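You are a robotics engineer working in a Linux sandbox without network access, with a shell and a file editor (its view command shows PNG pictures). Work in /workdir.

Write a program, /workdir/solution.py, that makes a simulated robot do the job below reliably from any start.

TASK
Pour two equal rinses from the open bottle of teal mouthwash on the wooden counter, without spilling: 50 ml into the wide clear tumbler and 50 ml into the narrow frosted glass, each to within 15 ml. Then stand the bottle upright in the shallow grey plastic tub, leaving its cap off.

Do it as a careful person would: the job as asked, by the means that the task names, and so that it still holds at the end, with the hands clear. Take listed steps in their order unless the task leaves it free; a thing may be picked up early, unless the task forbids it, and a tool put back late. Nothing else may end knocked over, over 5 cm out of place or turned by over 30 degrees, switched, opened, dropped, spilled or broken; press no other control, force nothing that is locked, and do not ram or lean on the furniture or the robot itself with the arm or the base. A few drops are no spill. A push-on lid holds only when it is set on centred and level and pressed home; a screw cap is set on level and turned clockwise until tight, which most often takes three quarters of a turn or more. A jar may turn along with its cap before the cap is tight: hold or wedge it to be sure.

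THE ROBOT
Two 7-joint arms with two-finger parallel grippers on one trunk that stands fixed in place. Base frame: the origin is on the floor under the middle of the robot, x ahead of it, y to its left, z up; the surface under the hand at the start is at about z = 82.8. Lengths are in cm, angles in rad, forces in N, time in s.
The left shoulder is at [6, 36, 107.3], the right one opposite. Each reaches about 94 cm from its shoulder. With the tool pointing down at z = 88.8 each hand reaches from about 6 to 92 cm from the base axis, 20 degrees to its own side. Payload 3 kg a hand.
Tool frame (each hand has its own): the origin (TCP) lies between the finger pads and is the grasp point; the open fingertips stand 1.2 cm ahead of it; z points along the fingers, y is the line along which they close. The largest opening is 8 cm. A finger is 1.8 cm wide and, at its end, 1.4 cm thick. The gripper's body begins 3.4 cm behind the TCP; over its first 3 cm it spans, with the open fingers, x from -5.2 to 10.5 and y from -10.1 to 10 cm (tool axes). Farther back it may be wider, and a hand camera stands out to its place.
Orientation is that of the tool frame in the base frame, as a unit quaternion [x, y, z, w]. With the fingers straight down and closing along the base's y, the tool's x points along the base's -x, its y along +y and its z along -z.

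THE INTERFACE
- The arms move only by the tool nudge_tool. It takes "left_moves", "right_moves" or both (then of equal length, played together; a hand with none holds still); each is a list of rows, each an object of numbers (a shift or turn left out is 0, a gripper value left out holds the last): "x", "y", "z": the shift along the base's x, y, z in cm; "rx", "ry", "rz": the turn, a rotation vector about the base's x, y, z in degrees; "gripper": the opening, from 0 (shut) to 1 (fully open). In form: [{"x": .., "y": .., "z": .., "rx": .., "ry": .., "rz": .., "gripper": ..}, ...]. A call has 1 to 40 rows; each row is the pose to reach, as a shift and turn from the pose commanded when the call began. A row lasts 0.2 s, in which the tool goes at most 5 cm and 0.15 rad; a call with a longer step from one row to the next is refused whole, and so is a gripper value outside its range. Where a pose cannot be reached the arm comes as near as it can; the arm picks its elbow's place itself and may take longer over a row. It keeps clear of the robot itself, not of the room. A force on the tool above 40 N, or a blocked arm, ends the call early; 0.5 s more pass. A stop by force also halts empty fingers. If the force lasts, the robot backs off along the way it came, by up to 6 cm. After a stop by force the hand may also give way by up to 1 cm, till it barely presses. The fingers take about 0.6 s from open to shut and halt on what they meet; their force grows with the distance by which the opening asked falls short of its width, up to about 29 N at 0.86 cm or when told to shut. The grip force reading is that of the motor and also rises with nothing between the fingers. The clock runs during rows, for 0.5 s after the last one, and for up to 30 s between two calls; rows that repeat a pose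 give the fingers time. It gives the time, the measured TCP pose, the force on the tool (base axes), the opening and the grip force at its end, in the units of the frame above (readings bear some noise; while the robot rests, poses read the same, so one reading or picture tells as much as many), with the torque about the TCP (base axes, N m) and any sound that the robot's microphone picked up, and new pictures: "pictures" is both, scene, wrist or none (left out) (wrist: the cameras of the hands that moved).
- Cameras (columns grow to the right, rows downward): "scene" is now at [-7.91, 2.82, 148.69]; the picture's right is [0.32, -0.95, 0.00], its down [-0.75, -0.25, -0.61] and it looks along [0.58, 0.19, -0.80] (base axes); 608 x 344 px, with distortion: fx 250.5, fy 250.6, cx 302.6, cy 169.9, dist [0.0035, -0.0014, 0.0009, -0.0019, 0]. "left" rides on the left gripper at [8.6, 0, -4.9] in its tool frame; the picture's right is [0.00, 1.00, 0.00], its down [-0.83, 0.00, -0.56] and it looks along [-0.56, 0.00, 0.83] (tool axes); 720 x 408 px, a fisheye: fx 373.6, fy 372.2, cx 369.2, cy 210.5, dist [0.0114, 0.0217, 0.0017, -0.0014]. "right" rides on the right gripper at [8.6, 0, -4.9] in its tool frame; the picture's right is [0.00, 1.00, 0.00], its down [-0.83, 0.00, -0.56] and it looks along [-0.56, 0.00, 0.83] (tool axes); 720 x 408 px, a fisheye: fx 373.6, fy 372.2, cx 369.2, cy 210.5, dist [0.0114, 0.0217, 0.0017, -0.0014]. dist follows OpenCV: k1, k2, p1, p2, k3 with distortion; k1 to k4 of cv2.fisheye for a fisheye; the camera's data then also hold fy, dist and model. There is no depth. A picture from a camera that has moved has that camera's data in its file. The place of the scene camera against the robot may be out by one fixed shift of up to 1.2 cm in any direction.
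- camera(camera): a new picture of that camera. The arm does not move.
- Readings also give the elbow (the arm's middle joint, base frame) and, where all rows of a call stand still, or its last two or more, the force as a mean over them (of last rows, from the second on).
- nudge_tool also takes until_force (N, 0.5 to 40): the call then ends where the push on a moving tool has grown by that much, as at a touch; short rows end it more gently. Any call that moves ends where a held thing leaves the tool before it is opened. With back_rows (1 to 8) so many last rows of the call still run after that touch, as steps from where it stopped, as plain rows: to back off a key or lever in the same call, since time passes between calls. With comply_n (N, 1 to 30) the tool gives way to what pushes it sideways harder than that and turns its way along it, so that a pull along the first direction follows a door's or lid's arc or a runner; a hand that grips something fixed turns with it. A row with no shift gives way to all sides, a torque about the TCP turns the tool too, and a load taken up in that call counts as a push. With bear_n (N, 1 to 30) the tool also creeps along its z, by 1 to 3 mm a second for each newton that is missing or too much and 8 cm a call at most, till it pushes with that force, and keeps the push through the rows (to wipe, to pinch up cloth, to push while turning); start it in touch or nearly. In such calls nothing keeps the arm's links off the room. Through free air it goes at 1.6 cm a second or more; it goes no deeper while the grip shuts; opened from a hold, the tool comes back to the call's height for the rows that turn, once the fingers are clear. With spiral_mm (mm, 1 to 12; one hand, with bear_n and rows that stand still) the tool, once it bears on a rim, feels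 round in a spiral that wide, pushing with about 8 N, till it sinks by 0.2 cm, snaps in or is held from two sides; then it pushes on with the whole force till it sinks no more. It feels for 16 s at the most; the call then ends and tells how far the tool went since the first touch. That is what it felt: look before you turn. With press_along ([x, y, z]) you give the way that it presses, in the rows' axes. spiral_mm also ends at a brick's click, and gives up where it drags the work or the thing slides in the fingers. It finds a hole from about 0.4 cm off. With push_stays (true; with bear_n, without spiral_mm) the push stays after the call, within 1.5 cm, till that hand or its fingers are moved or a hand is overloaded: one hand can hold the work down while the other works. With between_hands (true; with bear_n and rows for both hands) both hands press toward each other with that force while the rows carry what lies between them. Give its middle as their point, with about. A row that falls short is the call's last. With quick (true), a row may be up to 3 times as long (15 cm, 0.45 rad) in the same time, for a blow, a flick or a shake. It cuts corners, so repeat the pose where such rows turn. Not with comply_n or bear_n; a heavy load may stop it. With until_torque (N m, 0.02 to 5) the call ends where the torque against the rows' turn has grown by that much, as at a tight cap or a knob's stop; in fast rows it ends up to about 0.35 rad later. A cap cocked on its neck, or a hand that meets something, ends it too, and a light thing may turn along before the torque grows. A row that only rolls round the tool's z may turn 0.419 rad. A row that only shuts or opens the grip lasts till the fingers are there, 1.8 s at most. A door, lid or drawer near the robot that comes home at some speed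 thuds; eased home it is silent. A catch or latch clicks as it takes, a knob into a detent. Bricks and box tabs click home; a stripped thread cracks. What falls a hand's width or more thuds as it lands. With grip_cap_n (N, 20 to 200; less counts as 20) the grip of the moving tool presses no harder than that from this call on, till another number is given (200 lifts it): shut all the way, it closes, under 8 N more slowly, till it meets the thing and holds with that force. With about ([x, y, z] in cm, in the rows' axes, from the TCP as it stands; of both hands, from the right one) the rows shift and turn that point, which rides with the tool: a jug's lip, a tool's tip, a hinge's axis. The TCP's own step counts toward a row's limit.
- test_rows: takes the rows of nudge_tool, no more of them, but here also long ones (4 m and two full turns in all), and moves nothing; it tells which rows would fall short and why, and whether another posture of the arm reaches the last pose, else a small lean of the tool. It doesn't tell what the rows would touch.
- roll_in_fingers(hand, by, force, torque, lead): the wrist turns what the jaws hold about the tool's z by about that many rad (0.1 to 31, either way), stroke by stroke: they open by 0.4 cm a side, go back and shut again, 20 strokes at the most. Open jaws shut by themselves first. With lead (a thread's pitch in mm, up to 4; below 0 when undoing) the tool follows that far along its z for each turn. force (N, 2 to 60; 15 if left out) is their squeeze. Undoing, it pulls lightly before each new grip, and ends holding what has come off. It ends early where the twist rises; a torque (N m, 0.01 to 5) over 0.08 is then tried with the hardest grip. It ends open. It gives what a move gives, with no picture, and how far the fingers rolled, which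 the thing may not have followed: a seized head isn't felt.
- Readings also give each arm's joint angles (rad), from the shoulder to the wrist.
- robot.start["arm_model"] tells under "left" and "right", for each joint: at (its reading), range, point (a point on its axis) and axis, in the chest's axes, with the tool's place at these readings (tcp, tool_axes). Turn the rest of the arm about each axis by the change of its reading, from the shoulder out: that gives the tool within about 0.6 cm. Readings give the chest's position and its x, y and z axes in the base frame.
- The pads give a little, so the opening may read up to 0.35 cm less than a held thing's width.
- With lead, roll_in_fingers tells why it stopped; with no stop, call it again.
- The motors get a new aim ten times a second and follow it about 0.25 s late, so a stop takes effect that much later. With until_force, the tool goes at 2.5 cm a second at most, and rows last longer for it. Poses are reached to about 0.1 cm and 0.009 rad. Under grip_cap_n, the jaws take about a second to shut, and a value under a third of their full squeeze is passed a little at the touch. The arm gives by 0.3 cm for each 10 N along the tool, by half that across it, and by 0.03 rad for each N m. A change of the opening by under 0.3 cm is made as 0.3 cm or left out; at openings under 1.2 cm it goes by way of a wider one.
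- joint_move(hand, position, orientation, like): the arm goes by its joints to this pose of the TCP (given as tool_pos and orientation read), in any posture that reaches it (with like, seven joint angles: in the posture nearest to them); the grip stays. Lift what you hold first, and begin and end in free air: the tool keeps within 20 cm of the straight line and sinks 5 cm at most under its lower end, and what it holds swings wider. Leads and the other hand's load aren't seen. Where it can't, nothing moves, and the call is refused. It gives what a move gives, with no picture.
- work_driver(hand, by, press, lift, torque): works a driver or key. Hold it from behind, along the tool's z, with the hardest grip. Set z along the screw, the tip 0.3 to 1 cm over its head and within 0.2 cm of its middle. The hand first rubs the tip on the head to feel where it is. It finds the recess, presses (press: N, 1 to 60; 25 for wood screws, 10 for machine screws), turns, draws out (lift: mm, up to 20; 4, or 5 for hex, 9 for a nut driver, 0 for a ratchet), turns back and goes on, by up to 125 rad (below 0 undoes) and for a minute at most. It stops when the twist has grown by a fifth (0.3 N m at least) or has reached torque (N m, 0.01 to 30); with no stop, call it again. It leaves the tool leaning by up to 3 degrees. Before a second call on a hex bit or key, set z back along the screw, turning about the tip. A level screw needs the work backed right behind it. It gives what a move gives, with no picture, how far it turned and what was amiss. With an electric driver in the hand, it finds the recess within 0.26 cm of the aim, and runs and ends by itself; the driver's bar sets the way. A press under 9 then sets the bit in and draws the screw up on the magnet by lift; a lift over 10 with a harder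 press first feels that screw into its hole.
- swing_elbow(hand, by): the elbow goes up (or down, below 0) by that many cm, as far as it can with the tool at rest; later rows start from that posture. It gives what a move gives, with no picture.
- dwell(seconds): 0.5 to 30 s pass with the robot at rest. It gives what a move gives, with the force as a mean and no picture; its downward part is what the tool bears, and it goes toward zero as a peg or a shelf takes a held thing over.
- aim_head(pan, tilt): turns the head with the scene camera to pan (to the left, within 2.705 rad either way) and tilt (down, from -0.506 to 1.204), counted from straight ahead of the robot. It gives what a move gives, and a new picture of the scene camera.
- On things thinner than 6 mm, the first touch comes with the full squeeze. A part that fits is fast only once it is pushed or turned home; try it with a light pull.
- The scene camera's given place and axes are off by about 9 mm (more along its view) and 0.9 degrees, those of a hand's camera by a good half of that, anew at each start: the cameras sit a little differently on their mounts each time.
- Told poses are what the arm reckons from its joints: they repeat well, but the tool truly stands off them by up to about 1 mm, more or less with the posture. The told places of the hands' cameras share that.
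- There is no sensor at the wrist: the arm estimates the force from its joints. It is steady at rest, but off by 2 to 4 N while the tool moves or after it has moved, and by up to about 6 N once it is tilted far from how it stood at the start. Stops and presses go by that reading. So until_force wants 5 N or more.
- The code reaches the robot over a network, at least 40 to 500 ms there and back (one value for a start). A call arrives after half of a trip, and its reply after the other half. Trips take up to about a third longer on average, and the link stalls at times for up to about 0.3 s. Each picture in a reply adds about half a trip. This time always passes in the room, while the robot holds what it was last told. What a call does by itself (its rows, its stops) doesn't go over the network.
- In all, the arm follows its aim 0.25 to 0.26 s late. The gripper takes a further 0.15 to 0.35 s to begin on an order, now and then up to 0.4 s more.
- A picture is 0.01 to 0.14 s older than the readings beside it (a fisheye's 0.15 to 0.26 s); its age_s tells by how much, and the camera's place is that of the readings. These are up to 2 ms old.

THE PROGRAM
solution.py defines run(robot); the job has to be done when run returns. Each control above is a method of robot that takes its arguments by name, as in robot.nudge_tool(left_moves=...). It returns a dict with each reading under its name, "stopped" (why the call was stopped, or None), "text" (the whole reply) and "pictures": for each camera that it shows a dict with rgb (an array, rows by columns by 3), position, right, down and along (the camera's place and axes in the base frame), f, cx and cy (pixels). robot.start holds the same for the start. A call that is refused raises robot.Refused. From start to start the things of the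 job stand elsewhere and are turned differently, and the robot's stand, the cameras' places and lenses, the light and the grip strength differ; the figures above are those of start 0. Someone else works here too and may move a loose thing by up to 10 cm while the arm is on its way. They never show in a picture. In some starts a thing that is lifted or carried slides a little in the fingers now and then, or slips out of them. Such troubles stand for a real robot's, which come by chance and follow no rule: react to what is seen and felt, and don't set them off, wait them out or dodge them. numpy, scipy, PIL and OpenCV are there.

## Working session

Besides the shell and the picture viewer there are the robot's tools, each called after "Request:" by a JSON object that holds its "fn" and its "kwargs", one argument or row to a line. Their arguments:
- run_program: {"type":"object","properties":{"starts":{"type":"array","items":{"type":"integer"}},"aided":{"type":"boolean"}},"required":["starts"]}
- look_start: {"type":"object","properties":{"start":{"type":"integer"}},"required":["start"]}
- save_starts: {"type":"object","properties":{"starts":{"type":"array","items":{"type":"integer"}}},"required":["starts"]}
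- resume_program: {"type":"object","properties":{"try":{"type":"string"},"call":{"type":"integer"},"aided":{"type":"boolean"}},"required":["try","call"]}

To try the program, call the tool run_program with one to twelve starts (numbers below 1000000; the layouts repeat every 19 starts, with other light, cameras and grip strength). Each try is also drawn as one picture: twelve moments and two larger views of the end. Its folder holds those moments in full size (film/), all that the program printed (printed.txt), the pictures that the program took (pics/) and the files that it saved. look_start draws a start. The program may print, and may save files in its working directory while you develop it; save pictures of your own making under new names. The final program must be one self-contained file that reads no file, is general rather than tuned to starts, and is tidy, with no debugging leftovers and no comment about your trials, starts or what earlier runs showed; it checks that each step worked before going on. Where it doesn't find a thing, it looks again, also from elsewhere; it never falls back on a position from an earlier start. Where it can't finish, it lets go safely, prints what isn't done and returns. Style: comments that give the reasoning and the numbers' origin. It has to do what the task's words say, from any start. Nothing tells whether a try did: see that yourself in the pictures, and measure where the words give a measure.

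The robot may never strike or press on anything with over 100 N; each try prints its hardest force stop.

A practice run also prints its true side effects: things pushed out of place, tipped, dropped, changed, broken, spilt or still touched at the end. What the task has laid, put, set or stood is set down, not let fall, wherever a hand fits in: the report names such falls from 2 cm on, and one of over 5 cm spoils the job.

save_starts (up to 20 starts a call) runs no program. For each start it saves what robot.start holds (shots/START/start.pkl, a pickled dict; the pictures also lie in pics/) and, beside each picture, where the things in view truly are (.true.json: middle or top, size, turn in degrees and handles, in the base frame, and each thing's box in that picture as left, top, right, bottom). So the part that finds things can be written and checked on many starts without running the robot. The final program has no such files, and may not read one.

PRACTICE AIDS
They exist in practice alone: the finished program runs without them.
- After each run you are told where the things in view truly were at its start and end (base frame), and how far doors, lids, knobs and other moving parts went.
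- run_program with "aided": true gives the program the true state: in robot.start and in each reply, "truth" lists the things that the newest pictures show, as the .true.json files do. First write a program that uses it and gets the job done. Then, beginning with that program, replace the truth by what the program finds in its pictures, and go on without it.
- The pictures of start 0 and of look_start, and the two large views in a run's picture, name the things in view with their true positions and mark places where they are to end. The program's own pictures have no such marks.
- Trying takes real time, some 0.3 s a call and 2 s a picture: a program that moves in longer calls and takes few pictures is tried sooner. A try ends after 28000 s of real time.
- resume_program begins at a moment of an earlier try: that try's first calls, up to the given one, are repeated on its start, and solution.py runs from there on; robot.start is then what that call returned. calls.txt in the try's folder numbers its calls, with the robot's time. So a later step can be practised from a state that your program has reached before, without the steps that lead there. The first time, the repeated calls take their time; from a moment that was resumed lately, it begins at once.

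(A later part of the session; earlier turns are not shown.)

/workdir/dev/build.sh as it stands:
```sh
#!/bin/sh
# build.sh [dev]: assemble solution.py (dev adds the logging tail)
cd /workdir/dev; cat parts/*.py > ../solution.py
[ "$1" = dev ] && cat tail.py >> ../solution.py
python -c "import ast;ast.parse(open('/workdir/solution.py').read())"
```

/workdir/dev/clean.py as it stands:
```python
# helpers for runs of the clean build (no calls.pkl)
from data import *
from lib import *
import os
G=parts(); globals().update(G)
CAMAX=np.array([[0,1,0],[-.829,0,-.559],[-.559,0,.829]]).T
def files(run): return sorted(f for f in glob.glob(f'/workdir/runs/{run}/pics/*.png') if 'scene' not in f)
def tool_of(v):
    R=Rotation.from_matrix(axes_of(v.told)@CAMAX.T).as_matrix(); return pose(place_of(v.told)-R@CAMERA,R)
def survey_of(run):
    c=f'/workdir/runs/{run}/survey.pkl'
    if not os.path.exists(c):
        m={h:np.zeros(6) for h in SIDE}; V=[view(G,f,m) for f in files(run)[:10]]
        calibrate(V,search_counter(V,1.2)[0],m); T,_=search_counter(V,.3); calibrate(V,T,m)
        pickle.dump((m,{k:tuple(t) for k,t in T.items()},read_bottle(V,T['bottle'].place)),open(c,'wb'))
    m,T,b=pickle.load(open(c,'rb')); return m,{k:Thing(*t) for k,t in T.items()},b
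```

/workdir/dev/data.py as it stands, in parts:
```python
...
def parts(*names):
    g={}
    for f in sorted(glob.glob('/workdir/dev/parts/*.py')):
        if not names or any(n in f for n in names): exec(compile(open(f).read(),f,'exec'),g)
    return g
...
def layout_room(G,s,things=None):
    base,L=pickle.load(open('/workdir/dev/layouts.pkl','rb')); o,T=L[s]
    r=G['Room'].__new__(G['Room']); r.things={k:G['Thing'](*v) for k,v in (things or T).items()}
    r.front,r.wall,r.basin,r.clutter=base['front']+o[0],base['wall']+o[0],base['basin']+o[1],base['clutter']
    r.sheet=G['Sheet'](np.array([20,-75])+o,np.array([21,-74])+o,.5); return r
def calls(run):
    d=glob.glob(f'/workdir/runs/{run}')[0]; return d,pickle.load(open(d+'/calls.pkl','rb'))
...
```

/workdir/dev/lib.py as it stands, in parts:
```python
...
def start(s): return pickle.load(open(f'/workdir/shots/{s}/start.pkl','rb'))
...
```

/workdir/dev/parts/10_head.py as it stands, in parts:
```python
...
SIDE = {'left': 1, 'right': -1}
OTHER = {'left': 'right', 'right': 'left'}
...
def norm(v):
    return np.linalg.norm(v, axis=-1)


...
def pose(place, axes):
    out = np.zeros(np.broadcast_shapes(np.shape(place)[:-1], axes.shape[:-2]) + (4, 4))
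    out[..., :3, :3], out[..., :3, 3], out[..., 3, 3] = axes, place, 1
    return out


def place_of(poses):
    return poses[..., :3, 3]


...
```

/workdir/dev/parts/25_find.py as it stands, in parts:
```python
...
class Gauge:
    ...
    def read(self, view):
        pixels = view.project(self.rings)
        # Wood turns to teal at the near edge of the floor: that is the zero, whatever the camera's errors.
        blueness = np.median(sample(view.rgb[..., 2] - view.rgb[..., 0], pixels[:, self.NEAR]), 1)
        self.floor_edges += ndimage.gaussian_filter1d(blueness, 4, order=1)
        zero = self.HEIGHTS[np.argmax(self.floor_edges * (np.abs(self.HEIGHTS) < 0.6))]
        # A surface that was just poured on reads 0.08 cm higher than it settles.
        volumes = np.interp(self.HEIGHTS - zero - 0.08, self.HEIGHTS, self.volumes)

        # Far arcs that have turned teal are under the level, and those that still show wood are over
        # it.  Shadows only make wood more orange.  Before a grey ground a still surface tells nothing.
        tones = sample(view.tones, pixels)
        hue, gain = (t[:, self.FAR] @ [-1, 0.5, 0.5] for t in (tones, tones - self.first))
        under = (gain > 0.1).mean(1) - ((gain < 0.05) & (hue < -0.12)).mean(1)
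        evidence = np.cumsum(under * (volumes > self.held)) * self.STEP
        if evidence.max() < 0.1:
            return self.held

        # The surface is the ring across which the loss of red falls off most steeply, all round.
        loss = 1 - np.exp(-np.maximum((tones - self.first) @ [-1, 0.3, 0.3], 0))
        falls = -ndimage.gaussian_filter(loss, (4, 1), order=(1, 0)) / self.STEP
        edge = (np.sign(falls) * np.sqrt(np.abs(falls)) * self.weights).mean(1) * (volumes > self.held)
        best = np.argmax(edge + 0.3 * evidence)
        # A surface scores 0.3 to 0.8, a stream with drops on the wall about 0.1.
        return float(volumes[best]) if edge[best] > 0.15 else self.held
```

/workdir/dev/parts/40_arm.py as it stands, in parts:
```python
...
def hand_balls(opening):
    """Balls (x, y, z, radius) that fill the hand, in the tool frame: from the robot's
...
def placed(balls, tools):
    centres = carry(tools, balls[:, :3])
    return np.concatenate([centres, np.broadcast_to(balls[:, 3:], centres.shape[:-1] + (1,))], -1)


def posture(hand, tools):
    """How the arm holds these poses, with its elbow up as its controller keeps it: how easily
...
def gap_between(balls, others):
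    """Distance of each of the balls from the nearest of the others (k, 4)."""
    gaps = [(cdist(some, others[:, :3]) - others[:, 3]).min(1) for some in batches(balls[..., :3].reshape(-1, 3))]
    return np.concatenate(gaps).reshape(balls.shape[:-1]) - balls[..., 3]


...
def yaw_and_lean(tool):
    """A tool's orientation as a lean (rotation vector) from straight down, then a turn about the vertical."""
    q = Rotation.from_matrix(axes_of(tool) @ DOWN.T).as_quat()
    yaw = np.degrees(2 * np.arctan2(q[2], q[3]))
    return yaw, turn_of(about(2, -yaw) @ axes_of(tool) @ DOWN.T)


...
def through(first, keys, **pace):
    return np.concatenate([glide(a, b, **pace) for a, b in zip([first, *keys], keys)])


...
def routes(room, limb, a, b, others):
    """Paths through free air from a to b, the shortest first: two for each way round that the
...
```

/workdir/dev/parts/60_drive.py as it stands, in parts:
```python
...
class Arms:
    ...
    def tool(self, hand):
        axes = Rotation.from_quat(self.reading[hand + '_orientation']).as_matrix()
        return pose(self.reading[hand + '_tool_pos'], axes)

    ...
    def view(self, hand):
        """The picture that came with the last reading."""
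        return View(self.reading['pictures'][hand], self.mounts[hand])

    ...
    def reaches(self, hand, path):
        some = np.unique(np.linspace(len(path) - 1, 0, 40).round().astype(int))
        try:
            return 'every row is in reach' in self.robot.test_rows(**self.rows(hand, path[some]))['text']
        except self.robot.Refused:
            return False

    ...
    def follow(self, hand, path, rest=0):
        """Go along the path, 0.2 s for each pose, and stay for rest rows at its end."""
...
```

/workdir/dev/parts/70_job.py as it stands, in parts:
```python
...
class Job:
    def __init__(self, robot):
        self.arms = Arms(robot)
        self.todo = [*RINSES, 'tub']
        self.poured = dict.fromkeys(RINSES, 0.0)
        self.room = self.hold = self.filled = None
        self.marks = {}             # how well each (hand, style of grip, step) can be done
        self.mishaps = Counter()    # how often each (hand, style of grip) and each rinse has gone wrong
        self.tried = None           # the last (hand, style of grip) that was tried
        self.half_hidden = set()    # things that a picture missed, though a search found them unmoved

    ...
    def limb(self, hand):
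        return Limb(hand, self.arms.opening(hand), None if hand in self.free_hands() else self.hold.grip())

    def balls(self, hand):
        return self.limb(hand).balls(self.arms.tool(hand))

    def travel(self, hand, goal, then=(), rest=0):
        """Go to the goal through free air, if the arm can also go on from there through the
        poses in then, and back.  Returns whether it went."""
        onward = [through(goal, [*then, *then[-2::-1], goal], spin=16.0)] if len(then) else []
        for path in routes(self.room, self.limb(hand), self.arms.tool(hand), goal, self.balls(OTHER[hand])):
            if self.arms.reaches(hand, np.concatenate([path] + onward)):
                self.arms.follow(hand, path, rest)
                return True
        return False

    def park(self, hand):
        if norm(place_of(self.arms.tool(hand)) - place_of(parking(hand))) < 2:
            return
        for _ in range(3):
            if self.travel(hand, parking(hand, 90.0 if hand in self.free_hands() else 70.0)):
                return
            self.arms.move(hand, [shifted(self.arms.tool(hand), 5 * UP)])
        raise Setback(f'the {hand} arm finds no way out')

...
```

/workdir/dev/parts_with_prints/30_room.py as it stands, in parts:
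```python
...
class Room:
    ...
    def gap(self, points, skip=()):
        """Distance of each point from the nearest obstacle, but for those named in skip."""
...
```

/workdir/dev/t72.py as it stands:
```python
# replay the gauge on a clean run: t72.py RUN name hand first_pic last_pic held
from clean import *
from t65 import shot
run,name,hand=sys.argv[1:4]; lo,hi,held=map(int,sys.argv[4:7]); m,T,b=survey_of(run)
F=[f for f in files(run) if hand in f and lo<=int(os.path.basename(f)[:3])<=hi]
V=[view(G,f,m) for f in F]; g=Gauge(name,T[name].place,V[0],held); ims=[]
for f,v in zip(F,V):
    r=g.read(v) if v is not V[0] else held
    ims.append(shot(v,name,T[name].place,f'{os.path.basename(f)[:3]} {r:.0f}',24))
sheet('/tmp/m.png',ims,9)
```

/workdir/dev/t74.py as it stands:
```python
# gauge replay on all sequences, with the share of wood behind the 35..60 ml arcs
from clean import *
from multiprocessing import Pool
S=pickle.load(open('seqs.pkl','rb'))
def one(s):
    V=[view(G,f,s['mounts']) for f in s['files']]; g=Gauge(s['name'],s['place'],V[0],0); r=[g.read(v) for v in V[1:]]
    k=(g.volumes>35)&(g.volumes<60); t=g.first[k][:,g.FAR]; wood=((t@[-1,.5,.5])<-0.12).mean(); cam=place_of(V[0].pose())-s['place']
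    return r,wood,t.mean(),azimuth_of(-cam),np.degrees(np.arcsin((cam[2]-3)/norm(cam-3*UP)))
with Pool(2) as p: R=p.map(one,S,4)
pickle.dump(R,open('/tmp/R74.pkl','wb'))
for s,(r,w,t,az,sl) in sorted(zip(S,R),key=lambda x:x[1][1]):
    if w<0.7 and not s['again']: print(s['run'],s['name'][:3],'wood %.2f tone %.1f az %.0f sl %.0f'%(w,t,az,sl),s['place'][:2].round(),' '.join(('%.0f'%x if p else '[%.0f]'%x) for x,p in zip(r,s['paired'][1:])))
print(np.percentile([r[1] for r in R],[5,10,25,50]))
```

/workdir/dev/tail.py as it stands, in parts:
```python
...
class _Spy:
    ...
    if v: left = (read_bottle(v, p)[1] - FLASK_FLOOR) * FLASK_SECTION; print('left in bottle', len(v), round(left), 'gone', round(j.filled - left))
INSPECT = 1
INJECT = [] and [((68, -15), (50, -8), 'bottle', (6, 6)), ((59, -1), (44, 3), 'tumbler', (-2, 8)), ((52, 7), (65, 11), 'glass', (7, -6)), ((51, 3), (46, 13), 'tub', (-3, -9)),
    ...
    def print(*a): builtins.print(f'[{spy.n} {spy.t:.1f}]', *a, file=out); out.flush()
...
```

```bash
cd /workdir/dev; python - <<'E'
f='/workdir/dev/parts/25_find.py'; s=open(f).read()
old=s[s.index("        # The surface is the ring across which"):s.index("        best = np.argmax(edge + 0.3")]
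new='''        # The surface is the ring across which the loss of red falls off most steeply, all round.
        # A dark ground has less red to lose, so the ground's own edges are taken off.
        red, red_before = (t @ [1, -0.3, -0.3] for t in (tones, self.first))
        loss = 1 - np.exp(-np.maximum(red_before - red, 0))
        falls, ground = (-ndimage.gaussian_filter(a, (4, 1), order=(1, 0)) / self.STEP for a in (loss, red_before))
        falls = np.sign(falls) * np.sqrt(np.maximum(np.abs(falls) - np.abs(ground), 0))
        edge = (falls * self.weights).mean(1) * (volumes > self.held)
'''
open(f,'w').write(s.replace(old,new))
E
cp /tmp/R74.pkl /tmp/R74old.pkl; python t74.py | grep "3811\|1911"; python - <<'E'
import pickle,numpy as np
S=pickle.load(open('/workdir/dev/seqs.pkl','rb')); A,B=(pickle.load(open(f,'rb')) for f in ('/tmp/R74old.pkl','/tmp/R74.pkl'))
for name in ('tumbler','glass'):
    d=np.concatenate([np.array(b[0])-a[0] for s,a,b in zip(S,A,B) if s['name']==name and not s['again']]); print(name,np.percentile(d,[0,1,10,50,90,99,100]).round(1))
E
cat > ../solution.py <<'E'
def run(robot):
    s = robot.start
    print({k: v for k, v in s.items() if k.startswith('left') or k == 'stopped'})
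    print(s['text'][-600:])
E
cat t72.py >/dev/null; python - <<'E'
from clean import *
run='019_start3816'; m,T,b=survey_of(run)
for f in files(run)[-4:]:
    t=tool_of(view(G,f,m)); h=f.split('_')[-1][:-4]; print(f[-13:],place_of(t).round(1),yaw_and_lean(t),posture(h,t)[:2])
E
```

```text
014_start1911 gla wood 0.14 tone 4.2 az 148 sl 30 [47. 13.] 0 0 0 6 11 17 32 42 [49] 49 48 49 49 49 49 49 49 42 50 50 52 [53]
019_start3811 gla wood 0.32 tone 4.4 az 150 sl 30 [47. 13.] 0 0 0 0 8 16 21 29 42 [46] 46 46 [46] 46 [46]
tumbler [-4.1 -0.7  0.   0.   0.   0.7  1.4]
glass [-85.   -0.8  -0.2   0.    0.3   7.7  27.7]
148_right.png [ 60.2  -4.1 104.3] (np.float64(150.68519617858314), array([ 3.29942340e-01, -3.27131241e+01,  1.27188139e-14])) (np.float64(0.9999999999932938), array(0.82436625))
/154_left.png [ 6.690e+01 -1.000e-01  1.032e+02] (np.float64(20.047578343645824), array([-2.00096054e-01,  6.26407568e+00, -2.29759123e-15])) (np.float64(0.9999999999926502), array(-2.30380552))
/158_left.png [ 51.8  -8.9 103.2] (np.float64(220.12233598560238), array([ 4.00879789e-01,  6.05849907e+00, -2.83518968e-14])) (np.float64(0.9999999999903948), array(1.5607079))
/162_left.png [ 54.    9.5 108.6] (np.float64(110.13661809640176), array([-4.51016709e-02,  6.29246428e+00,  5.53943970e-15])) (np.float64(0.9999999999895766), array(-0.77859613))
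```

Request:
{"fn": "resume_program", "kwargs": {
  "try": "019_start3816",
  "call": 142,
  "aided": true
}}

```text
start 3816: the program ran to its end; ended at 219 s after 0 calls; force stops 0; side effects: mouthwash tipped; spilled 41 ml or g; mouthwash was dropped, not set down; something was spilt; picture: runs/020_start3816/film.png
truly, at the start (base frame, cm): mouthwash bottle middle [58.6, -23.3, 90.1], turned -125.0 degrees; rinsing cup middle [51.7, 16.6, 87.4], turned 83.0 degrees; toothbrush glass middle [62.9, 8.0, 88.1], turned 157.0 degrees; drip tub middle [75.3, -0.2, 84.2], turned 12.0 degrees; soap dispenser pump middle [83.8, 27.0, 98.8], slid to -0.0 (shut 0.0, open 1.4); cleaning sponge middle [75.0, 24.0, 84.3]; roll-on deodorant middle [98.0, -25.9, 125.5], turned -98.0 degrees; ultraviolet box start button middle [71.3, 39.0, 86.1], slid to -0.0 (shut 0.0, open 0.3); cotton bud pot middle [100.0, -20.5, 124.9], turned -85.0 degrees; soap dispenser middle [85.0, 27.0, 89.5], turned -90.0 degrees; cotton bud pot lid middle [100.0, -20.5, 128.4], turned -85.0 degrees; hair wax jar middle [100.0, -12.1, 124.4], turned -98.0 degrees; hair wax jar lid middle [100.0, -12.1, 127.0], turned -98.0 degrees
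truly, at the end (base frame, cm): mouthwash bottle middle [56.0, -11.0, 84.9], turned 164.0 degrees; rinsing cup middle [51.7, 16.6, 87.4], turned 83.0 degrees; toothbrush glass middle [62.9, 8.0, 88.1], turned 157.0 degrees; drip tub middle [75.3, -0.2, 84.2], turned 12.0 degrees; soap dispenser pump middle [83.8, 27.0, 98.8], slid to -0.0 (shut 0.0, open 1.4); soap bar middle [87.0, 5.0, 84.1], turned -70.0 degrees; hair clay jar middle [100.2, -5.2, 124.5], turned -98.0 degrees; basin plug middle [85.0, 17.0, 84.1], turned -90.0 degrees; hair clay jar lid middle [100.2, -5.2, 127.2], turned -98.0 degrees; hair wax jar middle [100.0, -12.1, 124.4], turned -98.0 degrees; cleaning sponge middle [75.0, 24.0, 84.3]; soap dispenser middle [85.0, 27.0, 89.5], turned -90.0 degrees; toiletry tray middle [106.0, -3.5, 122.4], turned -90.0 degrees; hair wax jar lid middle [100.0, -12.1, 127.0], turned -98.0 degrees; mouthwash bottle cap middle [87.0, -17.0, 83.8], turned -90.0 degrees; cotton bud pot middle [100.0, -20.5, 124.9], turned -85.0 degrees
truly, parts that move: soap dispenser pump slides from 0 (shut) to 14 (open) mm: -0 at the start, -0 to -0 on the way, -0 at the end; ultraviolet box start button slides from 0 (shut) to 3 (open) mm: -0 at the start, -0 to -0 on the way, -0 at the end; basin tap lever turns from 0 (shut) to 26 (open) degrees: -0 at the start, -0 to -0 on the way, -0 at the end; top vanity drawer slides from 0 (shut) to 350 (open) mm: 0 at the start, 0 to 0 on the way, 0 at the end; ultraviolet box lid turns from 0 (shut) to 100 (open) degrees: -0 at the start, -0 to -0 on the way, -0 at the end; battery tester test button slides from 0 (shut) to 3 (open) mm: -0 at the start, -0 to -0 on the way, -0 at the end; top right bench drawer slides from 0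 (shut) to 380 (open) mm: 0 at the start, 0 to 0 on the way, 0 at the end; middle vanity drawer slides from 0 (shut) to 350 (open) mm: 0 at the start, 0 to 0 on the way, 0 at the end
{'stopped': None, 'left_tool_pos': [74.8, 3.7, 110.32], 'left_orientation': [0.979, -0.174, 0.101, 0.021], 'left_force': [3.7, -1.2, -0.3], 'left_wrist_torque': [0.25, 0.38, -0.15], 'left_gripper_width': 7.99, 'left_grasp_force': 0.0, 'left_joint angles': [2.847, -1.145, -1.592, 1.162, -1.269, 1.538, -2.608], 'left_elbow': [36.0, 36.5, 120.21], 'left hand out of reach, approached as far as the arm can': 'row 5 (row 5: joint 1 at its end (1 is at the shoulder); short by 0.0 cm and 0.052 rad)', "left joints allow a turn about the tool's z of": [1.047, -4.538]}
5 (row 5: joint 1 at its end (1 is at the shoulder); short by 0.0 cm and 0.052 rad)
right_tool_pos: [37.99, -52.07, 120.01]
right_orientation: [0.002, 1.0, 0.0, 0.001]
right_force: [0.6, -0.2, 0.3]
right_wrist_torque: [0.19, 0.12, 0.02]
right_gripper_width: 6.4
right_grasp_force: 0.1
right_joint angles: [0.12, -0.717, -0.424, 2.332, -0.274, 1.484, -0.18]
right_elbow: [-8.6, -41.2, 136.1]
left joints allow a turn about the tool's z of: [1.047, -4.538]
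chest position: [0.0, -0.01, 107.28]
chest axes: [[1.0, 0.0, -0.0001], [0.0, 1.0, 0.0001], [0.0001, -0.0001, 1.0]]
head pan, tilt: [0.223, 0.546]
```

```bash
cd /workdir/dev; python - <<'E'
f='/workdir/dev/parts/70_job.py'; s=open(f).read()
old=s[s.index("        onward = [through(goal"):s.index("    def park(self")]
new='''        trip = np.array([self.arms.tool(hand), goal])
        if any(np.allclose(trip, failed, atol=0.5) for failed in self.failed_trips):
            return False
        onward = [through(goal, [*then, *then[-2::-1], goal], spin=16.0)] if len(then) else []
        for path in routes(self.room, self.limb(hand), *trip, self.balls(OTHER[hand])):
            if self.arms.reaches(hand, np.concatenate([path] + onward)):
                try:
                    self.arms.follow(hand, path, rest)
                except Setback:
                    self.failed_trips.append(trip)
                    raise
                return True
        return False

'''
s=s.replace(old,new)
s=s.replace("""        self.half_hidden = set() ""","""        self.failed_trips = []      # (from, to) of the moves that an arm did not get through
        self.half_hidden = set() """)
open(f,'w').write(s)
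E
python - <<'E'
from data import *
G=parts(); globals().update(G)
np.set_printoptions(precision=2,suppress=True,linewidth=200)
import pickle
print(pickle.load(open('/workdir/shots/0/start.pkl','rb'))['arm_model']['left']['joints'][0] if 'joints' in pickle.load(open('/workdir/shots/0/start.pkl','rb'))['arm_model']['left'] else str(pickle.load(open('/workdir/shots/0/start.pkl','rb'))['arm_model']['left'])[:900])
Q=[];E=[]
for d in sorted(glob.glob('/workdir/runs/01[1-8]*/calls.pkl')):
    run=d.split('/')[-2]; d,L=calls(run); q=[];e=[]
    for n,k,kw,r,st,who in L:
        if k!='nudge_tool' or 'inspect' in who: continue
        for h in SIDE:
            if h+'_moves' not in kw: continue
            t=pose(r[h+'_tool_pos'],Rotation.from_quat(r[h+'_orientation']).as_matrix())
            q.append(r[h+'_joint angles']); e.append((norm(posture(h,t)[2][-1,:3]-r[h+'_elbow']),r[h+'_elbow'][2],n))
    q=np.array(q); e=np.array(e); Q.append(np.abs(q).max(0)); E.append((e[:,0].max(),e[:,1].min()))
    if abs(q[:,0]).max()>2 or e[:,0].max()>18: print(run,np.abs(q).max(0),e[e[:,0].argmax()],e[:,1].min())
print(np.percentile(Q,[50,90,100],axis=0),np.percentile(E,[0,50,90,100],axis=0))
E
```

```text
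{'at': [0.09913, -0.42883, 0.12025, 2.02598, 0.05236, 1.54008, 0.21101], 'range': [[-2.86234, 2.86234], [-1.72788, 1.72788], [-2.86234, 2.86234], [0.10472, 3.03687], [-2.86234, 2.86234], [-0.57596, 3.12414], [-3.64774, 2.07694]], 'point': [[6.0, 36.0, 0.0], [6.0, 36.0, 0.0], [-7.08, 37.3, 28.74], [0.24, 35.58, 32.14], [37.95, 27.23, 39.27], [37.95, 27.23, 39.27], [46.57, 25.39, 28.58]], 'axis': [[0.0, 0.0, -1.0], [0.099, 0.9951, 0.0], [0.4138, -0.0412, -0.9094], [0.207, 0.9771, 0.0499], [-0.9782, 0.2057, 0.029], [0.2057, 0.9786, -0.0023], [-0.0012, 0.0026, 1.0]], 'slides': [False, False, False, False, False, False, False], 'tcp': [46.58, 25.36, 18.58], 'tool_axes': [[-1.0, -0.0038, -0.0011], [-0.0038, 1.0, -0.0026], [0.0012, -0.0026, -1.0]]}
011_start0 [2.54 0.92 2.12 2.49 1.19 1.62 3.03] [ 22.47 131.61  32.  ] 122.2
011_start1 [2.05 0.92 1.85 2.65 1.11 1.63 2.47] [ 22.55 131.61 122.  ] 127.5
011_start10 [1.93 1.11 2.62 2.34 1.92 1.66 2.1 ] [ 20.29 122.5  119.  ] 118.01
011_start14 [1.59 0.94 1.51 2.33 1.12 1.57 1.92] [ 25.34 126.2   33.  ] 126.2
011_start2 [1.29 0.86 0.92 2.34 1.23 1.59 3.63] [ 19.49 133.   155.  ] 122.6
011_start4 [1.27 0.97 0.73 2.33 1.35 1.73 2.46] [ 25.   130.19 111.  ] 119.52
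011_start5 [2.33 0.94 1.81 2.78 0.82 1.94 2.48] [ 20.07 132.81  19.  ] 122.8
011_start6 [1.1  0.92 0.88 2.34 1.28 1.57 1.87] [ 19.16 133.2   19.  ] 120.51
011_start7 [1.56 1.11 0.88 2.53 1.63 1.77 2.4 ] [ 30.4  126.68 115.  ] 124.39
011_start8 [1.62 0.86 1.6  2.33 0.89 2.16 2.29] [ 21.19 129.09  83.  ] 123.09
012_start14 [2.59 0.98 2.01 2.33 0.93 1.63 2.66] [ 26.62 127.22  40.  ] 119.69
012_start21 [0.89 0.92 0.69 2.51 1.17 1.85 3.65] [ 22.71 131.49  44.  ] 121.99
012_start32 [2.31 0.87 1.98 2.68 1.12 1.88 1.9 ] [ 15.39 134.81  19.  ] 121.5
012_start35 [1.12 0.97 0.71 2.65 1.41 1.87 2.71] [ 24.41 130.49 128.  ] 118.39
012_start36 [2.86 1.26 2.04 2.73 1.03 1.79 2.53] [ 25.75 129.68  84.  ] 109.9
012_start37 [2.63 0.86 1.98 2.45 0.84 1.57 2.48] [ 18.92 133.31  19.  ] 121.91
012_start40 [1.02 0.96 0.71 2.51 1.18 1.97 3.58] [ 24.26 130.6   44.  ] 123.51
012_start41 [2.56 1.19 2.02 2.61 1.47 1.78 3.31] [ 27.47 126.19  98.  ] 111.39
012_start48 [1.69 0.91 1.13 2.34 1.44 1.68 2.71] [ 20.19 132.69  97.  ] 120.51
013_start2 [0.91 0.88 0.65 2.52 1.27 1.85 3.65] [ 20.68 132.49  44.  ] 123.39
013_start36 [0.78 0.85 1.02 2.34 0.88 1.57 2.39] [ 18.1 133.7  19. ] 121.91
013_start60 [2.57 0.96 2.02 2.61 1.47 1.96 2.97] [ 18.31 133.7   19.  ] 118.79
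013_start64 [2.44 1.23 2.41 2.53 1.62 2.   3.52] [ 29.28 122.99 115.  ] 114.61
013_start70 [2.86 1.68 2.62 2.58 1.15 2.   2.63] [ 46.58 108.1   81.  ] 108.1
013_start73 [2.54 0.99 1.91 2.62 1.34 1.87 2.92] [ 22.14 131.8  110.  ] 117.7
013_start8 [1.23 0.88 1.35 2.34 0.89 2.11 2.62] [ 24.94 129.62  95.  ] 124.61
016_start1904 [1.46 0.95 0.99 2.34 0.89 1.58 3.32] [ 19.44 133.11 103.  ] 119.31
016_start1907 [2.46 1.29 2.41 2.53 1.6  1.99 3.47] [ 31.73 120.48  79.  ] 113.19
016_start8 [1.23 0.89 1.35 2.34 0.89 2.06 2.63] [ 25.25 129.3   56.  ] 123.8
018_start2 [2.18 0.87 1.87 2.51 1.04 1.97 3.64] [ 20.62 132.62  58.  ] 123.4
018_start3803 [2.06 0.95 1.71 2.34 1.28 1.7  3.31] [ 27.06 126.62  78.  ] 126.62
018_start5 [2.85 1.01 1.89 2.38 0.84 1.98 2.5 ] [ 20.81 132.4   89.  ] 122.01
018_start6 [1.11 0.89 0.86 2.52 1.29 1.58 1.83] [ 20.18 132.81 140.  ] 121.4
018_start60 [2.56 0.96 1.99 2.6  1.26 1.87 2.98] [ 18.52 133.51  19.  ] 119.01
018_start7 [1.48 1.19 1.15 2.53 1.61 2.07 2.67] [ 33.27 124.51  93.  ] 122.49
[[1.59 0.94 1.38 2.46 1.18 1.83 2.63]
 [2.58 1.19 2.09 2.64 1.56 2.07 3.56]
 [2.86 1.68 2.62 2.78 1.92 2.16 3.65]] [[ 13.15 108.1 ]
 [ 20.62 121.5 ]
 [ 28.55 124.52]
 [ 46.58 127.5 ]]
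```

```bash
cd /workdir/dev; cat > t79.py <<'E'
# real forearm's clearance at the ends of calls
from data import *
G=parts(); globals().update(G)
np.set_printoptions(precision=2,suppress=True,linewidth=200)
AM=pickle.load(open('/workdir/shots/0/start.pkl','rb'))['arm_model']
def chain(h,q):
    m=AM[h]; P=np.array(m['point'],float)+[0,0,107.29]; A=np.array(m['axis'],float); P=np.vstack([P,np.array(m['tcp'])+[0,0,107.29]])
    for i in range(7):
        R=Rotation.from_rotvec(A[i]*(q[i]-m['at'][i])).as_matrix(); P[i+1:]=(P[i+1:]-P[i])@R.T+P[i]; A[i+1:]=A[i+1:]@R.T
    return P,A
def real(h,r):
    P,A=chain(h,r[h+'_joint angles']); e,w=P[3],P[4]; t=pose(r[h+'_tool_pos'],Rotation.from_quat(r[h+'_orientation']).as_matrix())
    s=np.linspace(0,1,6)[:,None]
    arm=np.vstack([np.c_[P[0]+(e-P[0])*s,np.full(6,7.)],np.c_[e+(w-e)*s,np.full(6,6.5)]])
    return arm,placed(hand_balls(4.2),t)
out=[]
for d in sorted(glob.glob('/workdir/runs/01[1-8]*/calls.pkl')):
    run=d.split('/')[-2]; d,L=calls(run); s=int(run.split('start')[1])%19
    for n,k,kw,r,st,who in L:
        if k!='nudge_tool' or 'inspect' in who or not st['things']: continue
        room=layout_room(G,s,st['things']); B={h:real(h,r) for h in SIDE}
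        for h in SIDE:
            if h+'_moves' not in kw: continue
            a=B[h][0][3:]; g=(room.gap(a[:,:3],('bottle',))-a[:,3]).min(); o=gap_between(np.vstack(B[h]),np.vstack(B[OTHER[h]])).min()
            out.append((g,o,run,n,h,who[2:4],r[h+'_elbow'],r[h+'_joint angles'][:3]))
for key in (0,1):
    seen=set()
    for o in sorted(out,key=lambda o:o[key]):
        if o[2] not in seen and len(seen)<6: seen.add(o[2]); print('%.1f %.1f'%o[:2],*o[2:])
    print()
print([o[2:] for o in out if o[6][2]<112])
E
python t79.py
```

```text
2.8 35.1 012_start36 192 left ['grasp', 'take'] [21.29, 9.31, 118.3] [1.246, 1.044, -0.813]
4.1 53.4 011_start1 24 right ['move', 'grasp'] [28.02, -24.49, 128.5] [0.681, 0.649, -0.648]
5.3 37.9 016_start1907 90 left ['let_go', 'set_down'] [38.1, 35.4, 113.19] [-0.223, 1.286, 1.185]
6.4 37.5 013_start64 124 left ['set_down', 'put_in_tub'] [37.81, 34.5, 114.61] [-0.194, 1.232, 1.152]
7.4 57.1 012_start40 26 right ['grasp', 'take'] [30.51, -30.8, 128.23] [0.183, 0.621, 0.082]
7.7 57.1 018_start2 25 right ['move', 'grasp'] [30.6, -30.81, 128.2] [0.18, 0.623, 0.091]

18.0 4.8 013_start70 87 left ['dose', 'fill'] [-22.59, 20.2, 108.1] [2.857, 1.677, -2.107]
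33.9 5.3 012_start32 70 left ['dose', 'fill'] [-11.39, 40.22, 134.59] [0.504, -0.775, 0.613]
27.5 6.0 012_start36 215 left ['fill', 'pour'] [11.39, 12.23, 129.01] [1.625, 0.672, -0.951]
15.7 6.6 011_start6 137 right ['dose', 'fill'] [30.0, -18.21, 120.51] [0.761, 0.922, -0.463]
27.4 6.7 011_start4 89 left ['fill', 'pour'] [9.1, 34.09, 139.79] [1.197, -0.159, -0.271]
24.0 7.3 011_start7 37 right ['dose', 'fill'] [28.22, -21.0, 126.0] [0.667, 0.712, -0.236]

[('012_start36', 220, 'left', ['travel', 'put_in_tub'], [32.19, 16.7, 109.9], [0.747, 1.26, -0.463]), ('012_start41', 141, 'right', ['travel', 'put_in_tub'], [35.09, -21.7, 111.39], [0.471, 1.19, -0.051]), ('013_start70', 76, 'left', ['travel', '<genexpr>'], [-22.59, 20.2, 108.1], [2.857, 1.679, -2.107]), ('013_start70', 81, 'left', ['dose', 'fill'], [-22.59, 20.2, 108.1], [2.857, 1.677, -2.107]), ('013_start70', 82, 'left', ['dose', 'fill'], [-22.59, 20.2, 108.1], [2.857, 1.677, -2.107]), ('013_start70', 83, 'left', ['dose', 'fill'], [-22.59, 20.2, 108.1], [2.857, 1.677, -2.107]), ('013_start70', 84, 'left', ['dose', 'fill'], [-22.59, 20.2, 108.1], [2.855, 1.677, -2.107]), ('013_start70', 85, 'left', ['dose', 'fill'], [-22.59, 20.2, 108.1], [2.857, 1.677, -2.107]), ('013_start70', 86, 'left', ['dose', 'fill'], [-22.59, 20.2, 108.1], [2.857, 1.677, -2.107]), ('013_start70', 87, 'left', ['dose', 'fill'], [-22.59, 20.2, 108.1], [2.857, 1.677, -2.107])]
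```

```bash
cd /workdir/dev; sed -i 's/^FORCE_STALL, FORCE_LOST = .*/FORCE_STALL, FORCE_LOST = (0, 0), (0, 0)/; s/^INSPECT = 1/INSPECT = 0/' tail.py
./build.sh dev; python lint.py | tail -8; cat parts/*.py | awk 'length>120' | wc -l
```

```text
unused local wood_behind in __init__
unused local z in hand_balls
unused local s in survey_poses
unused local ends in stand_aside
attribute? roll
attribute? azimuth
attribute? lift
1512 lines
0
```

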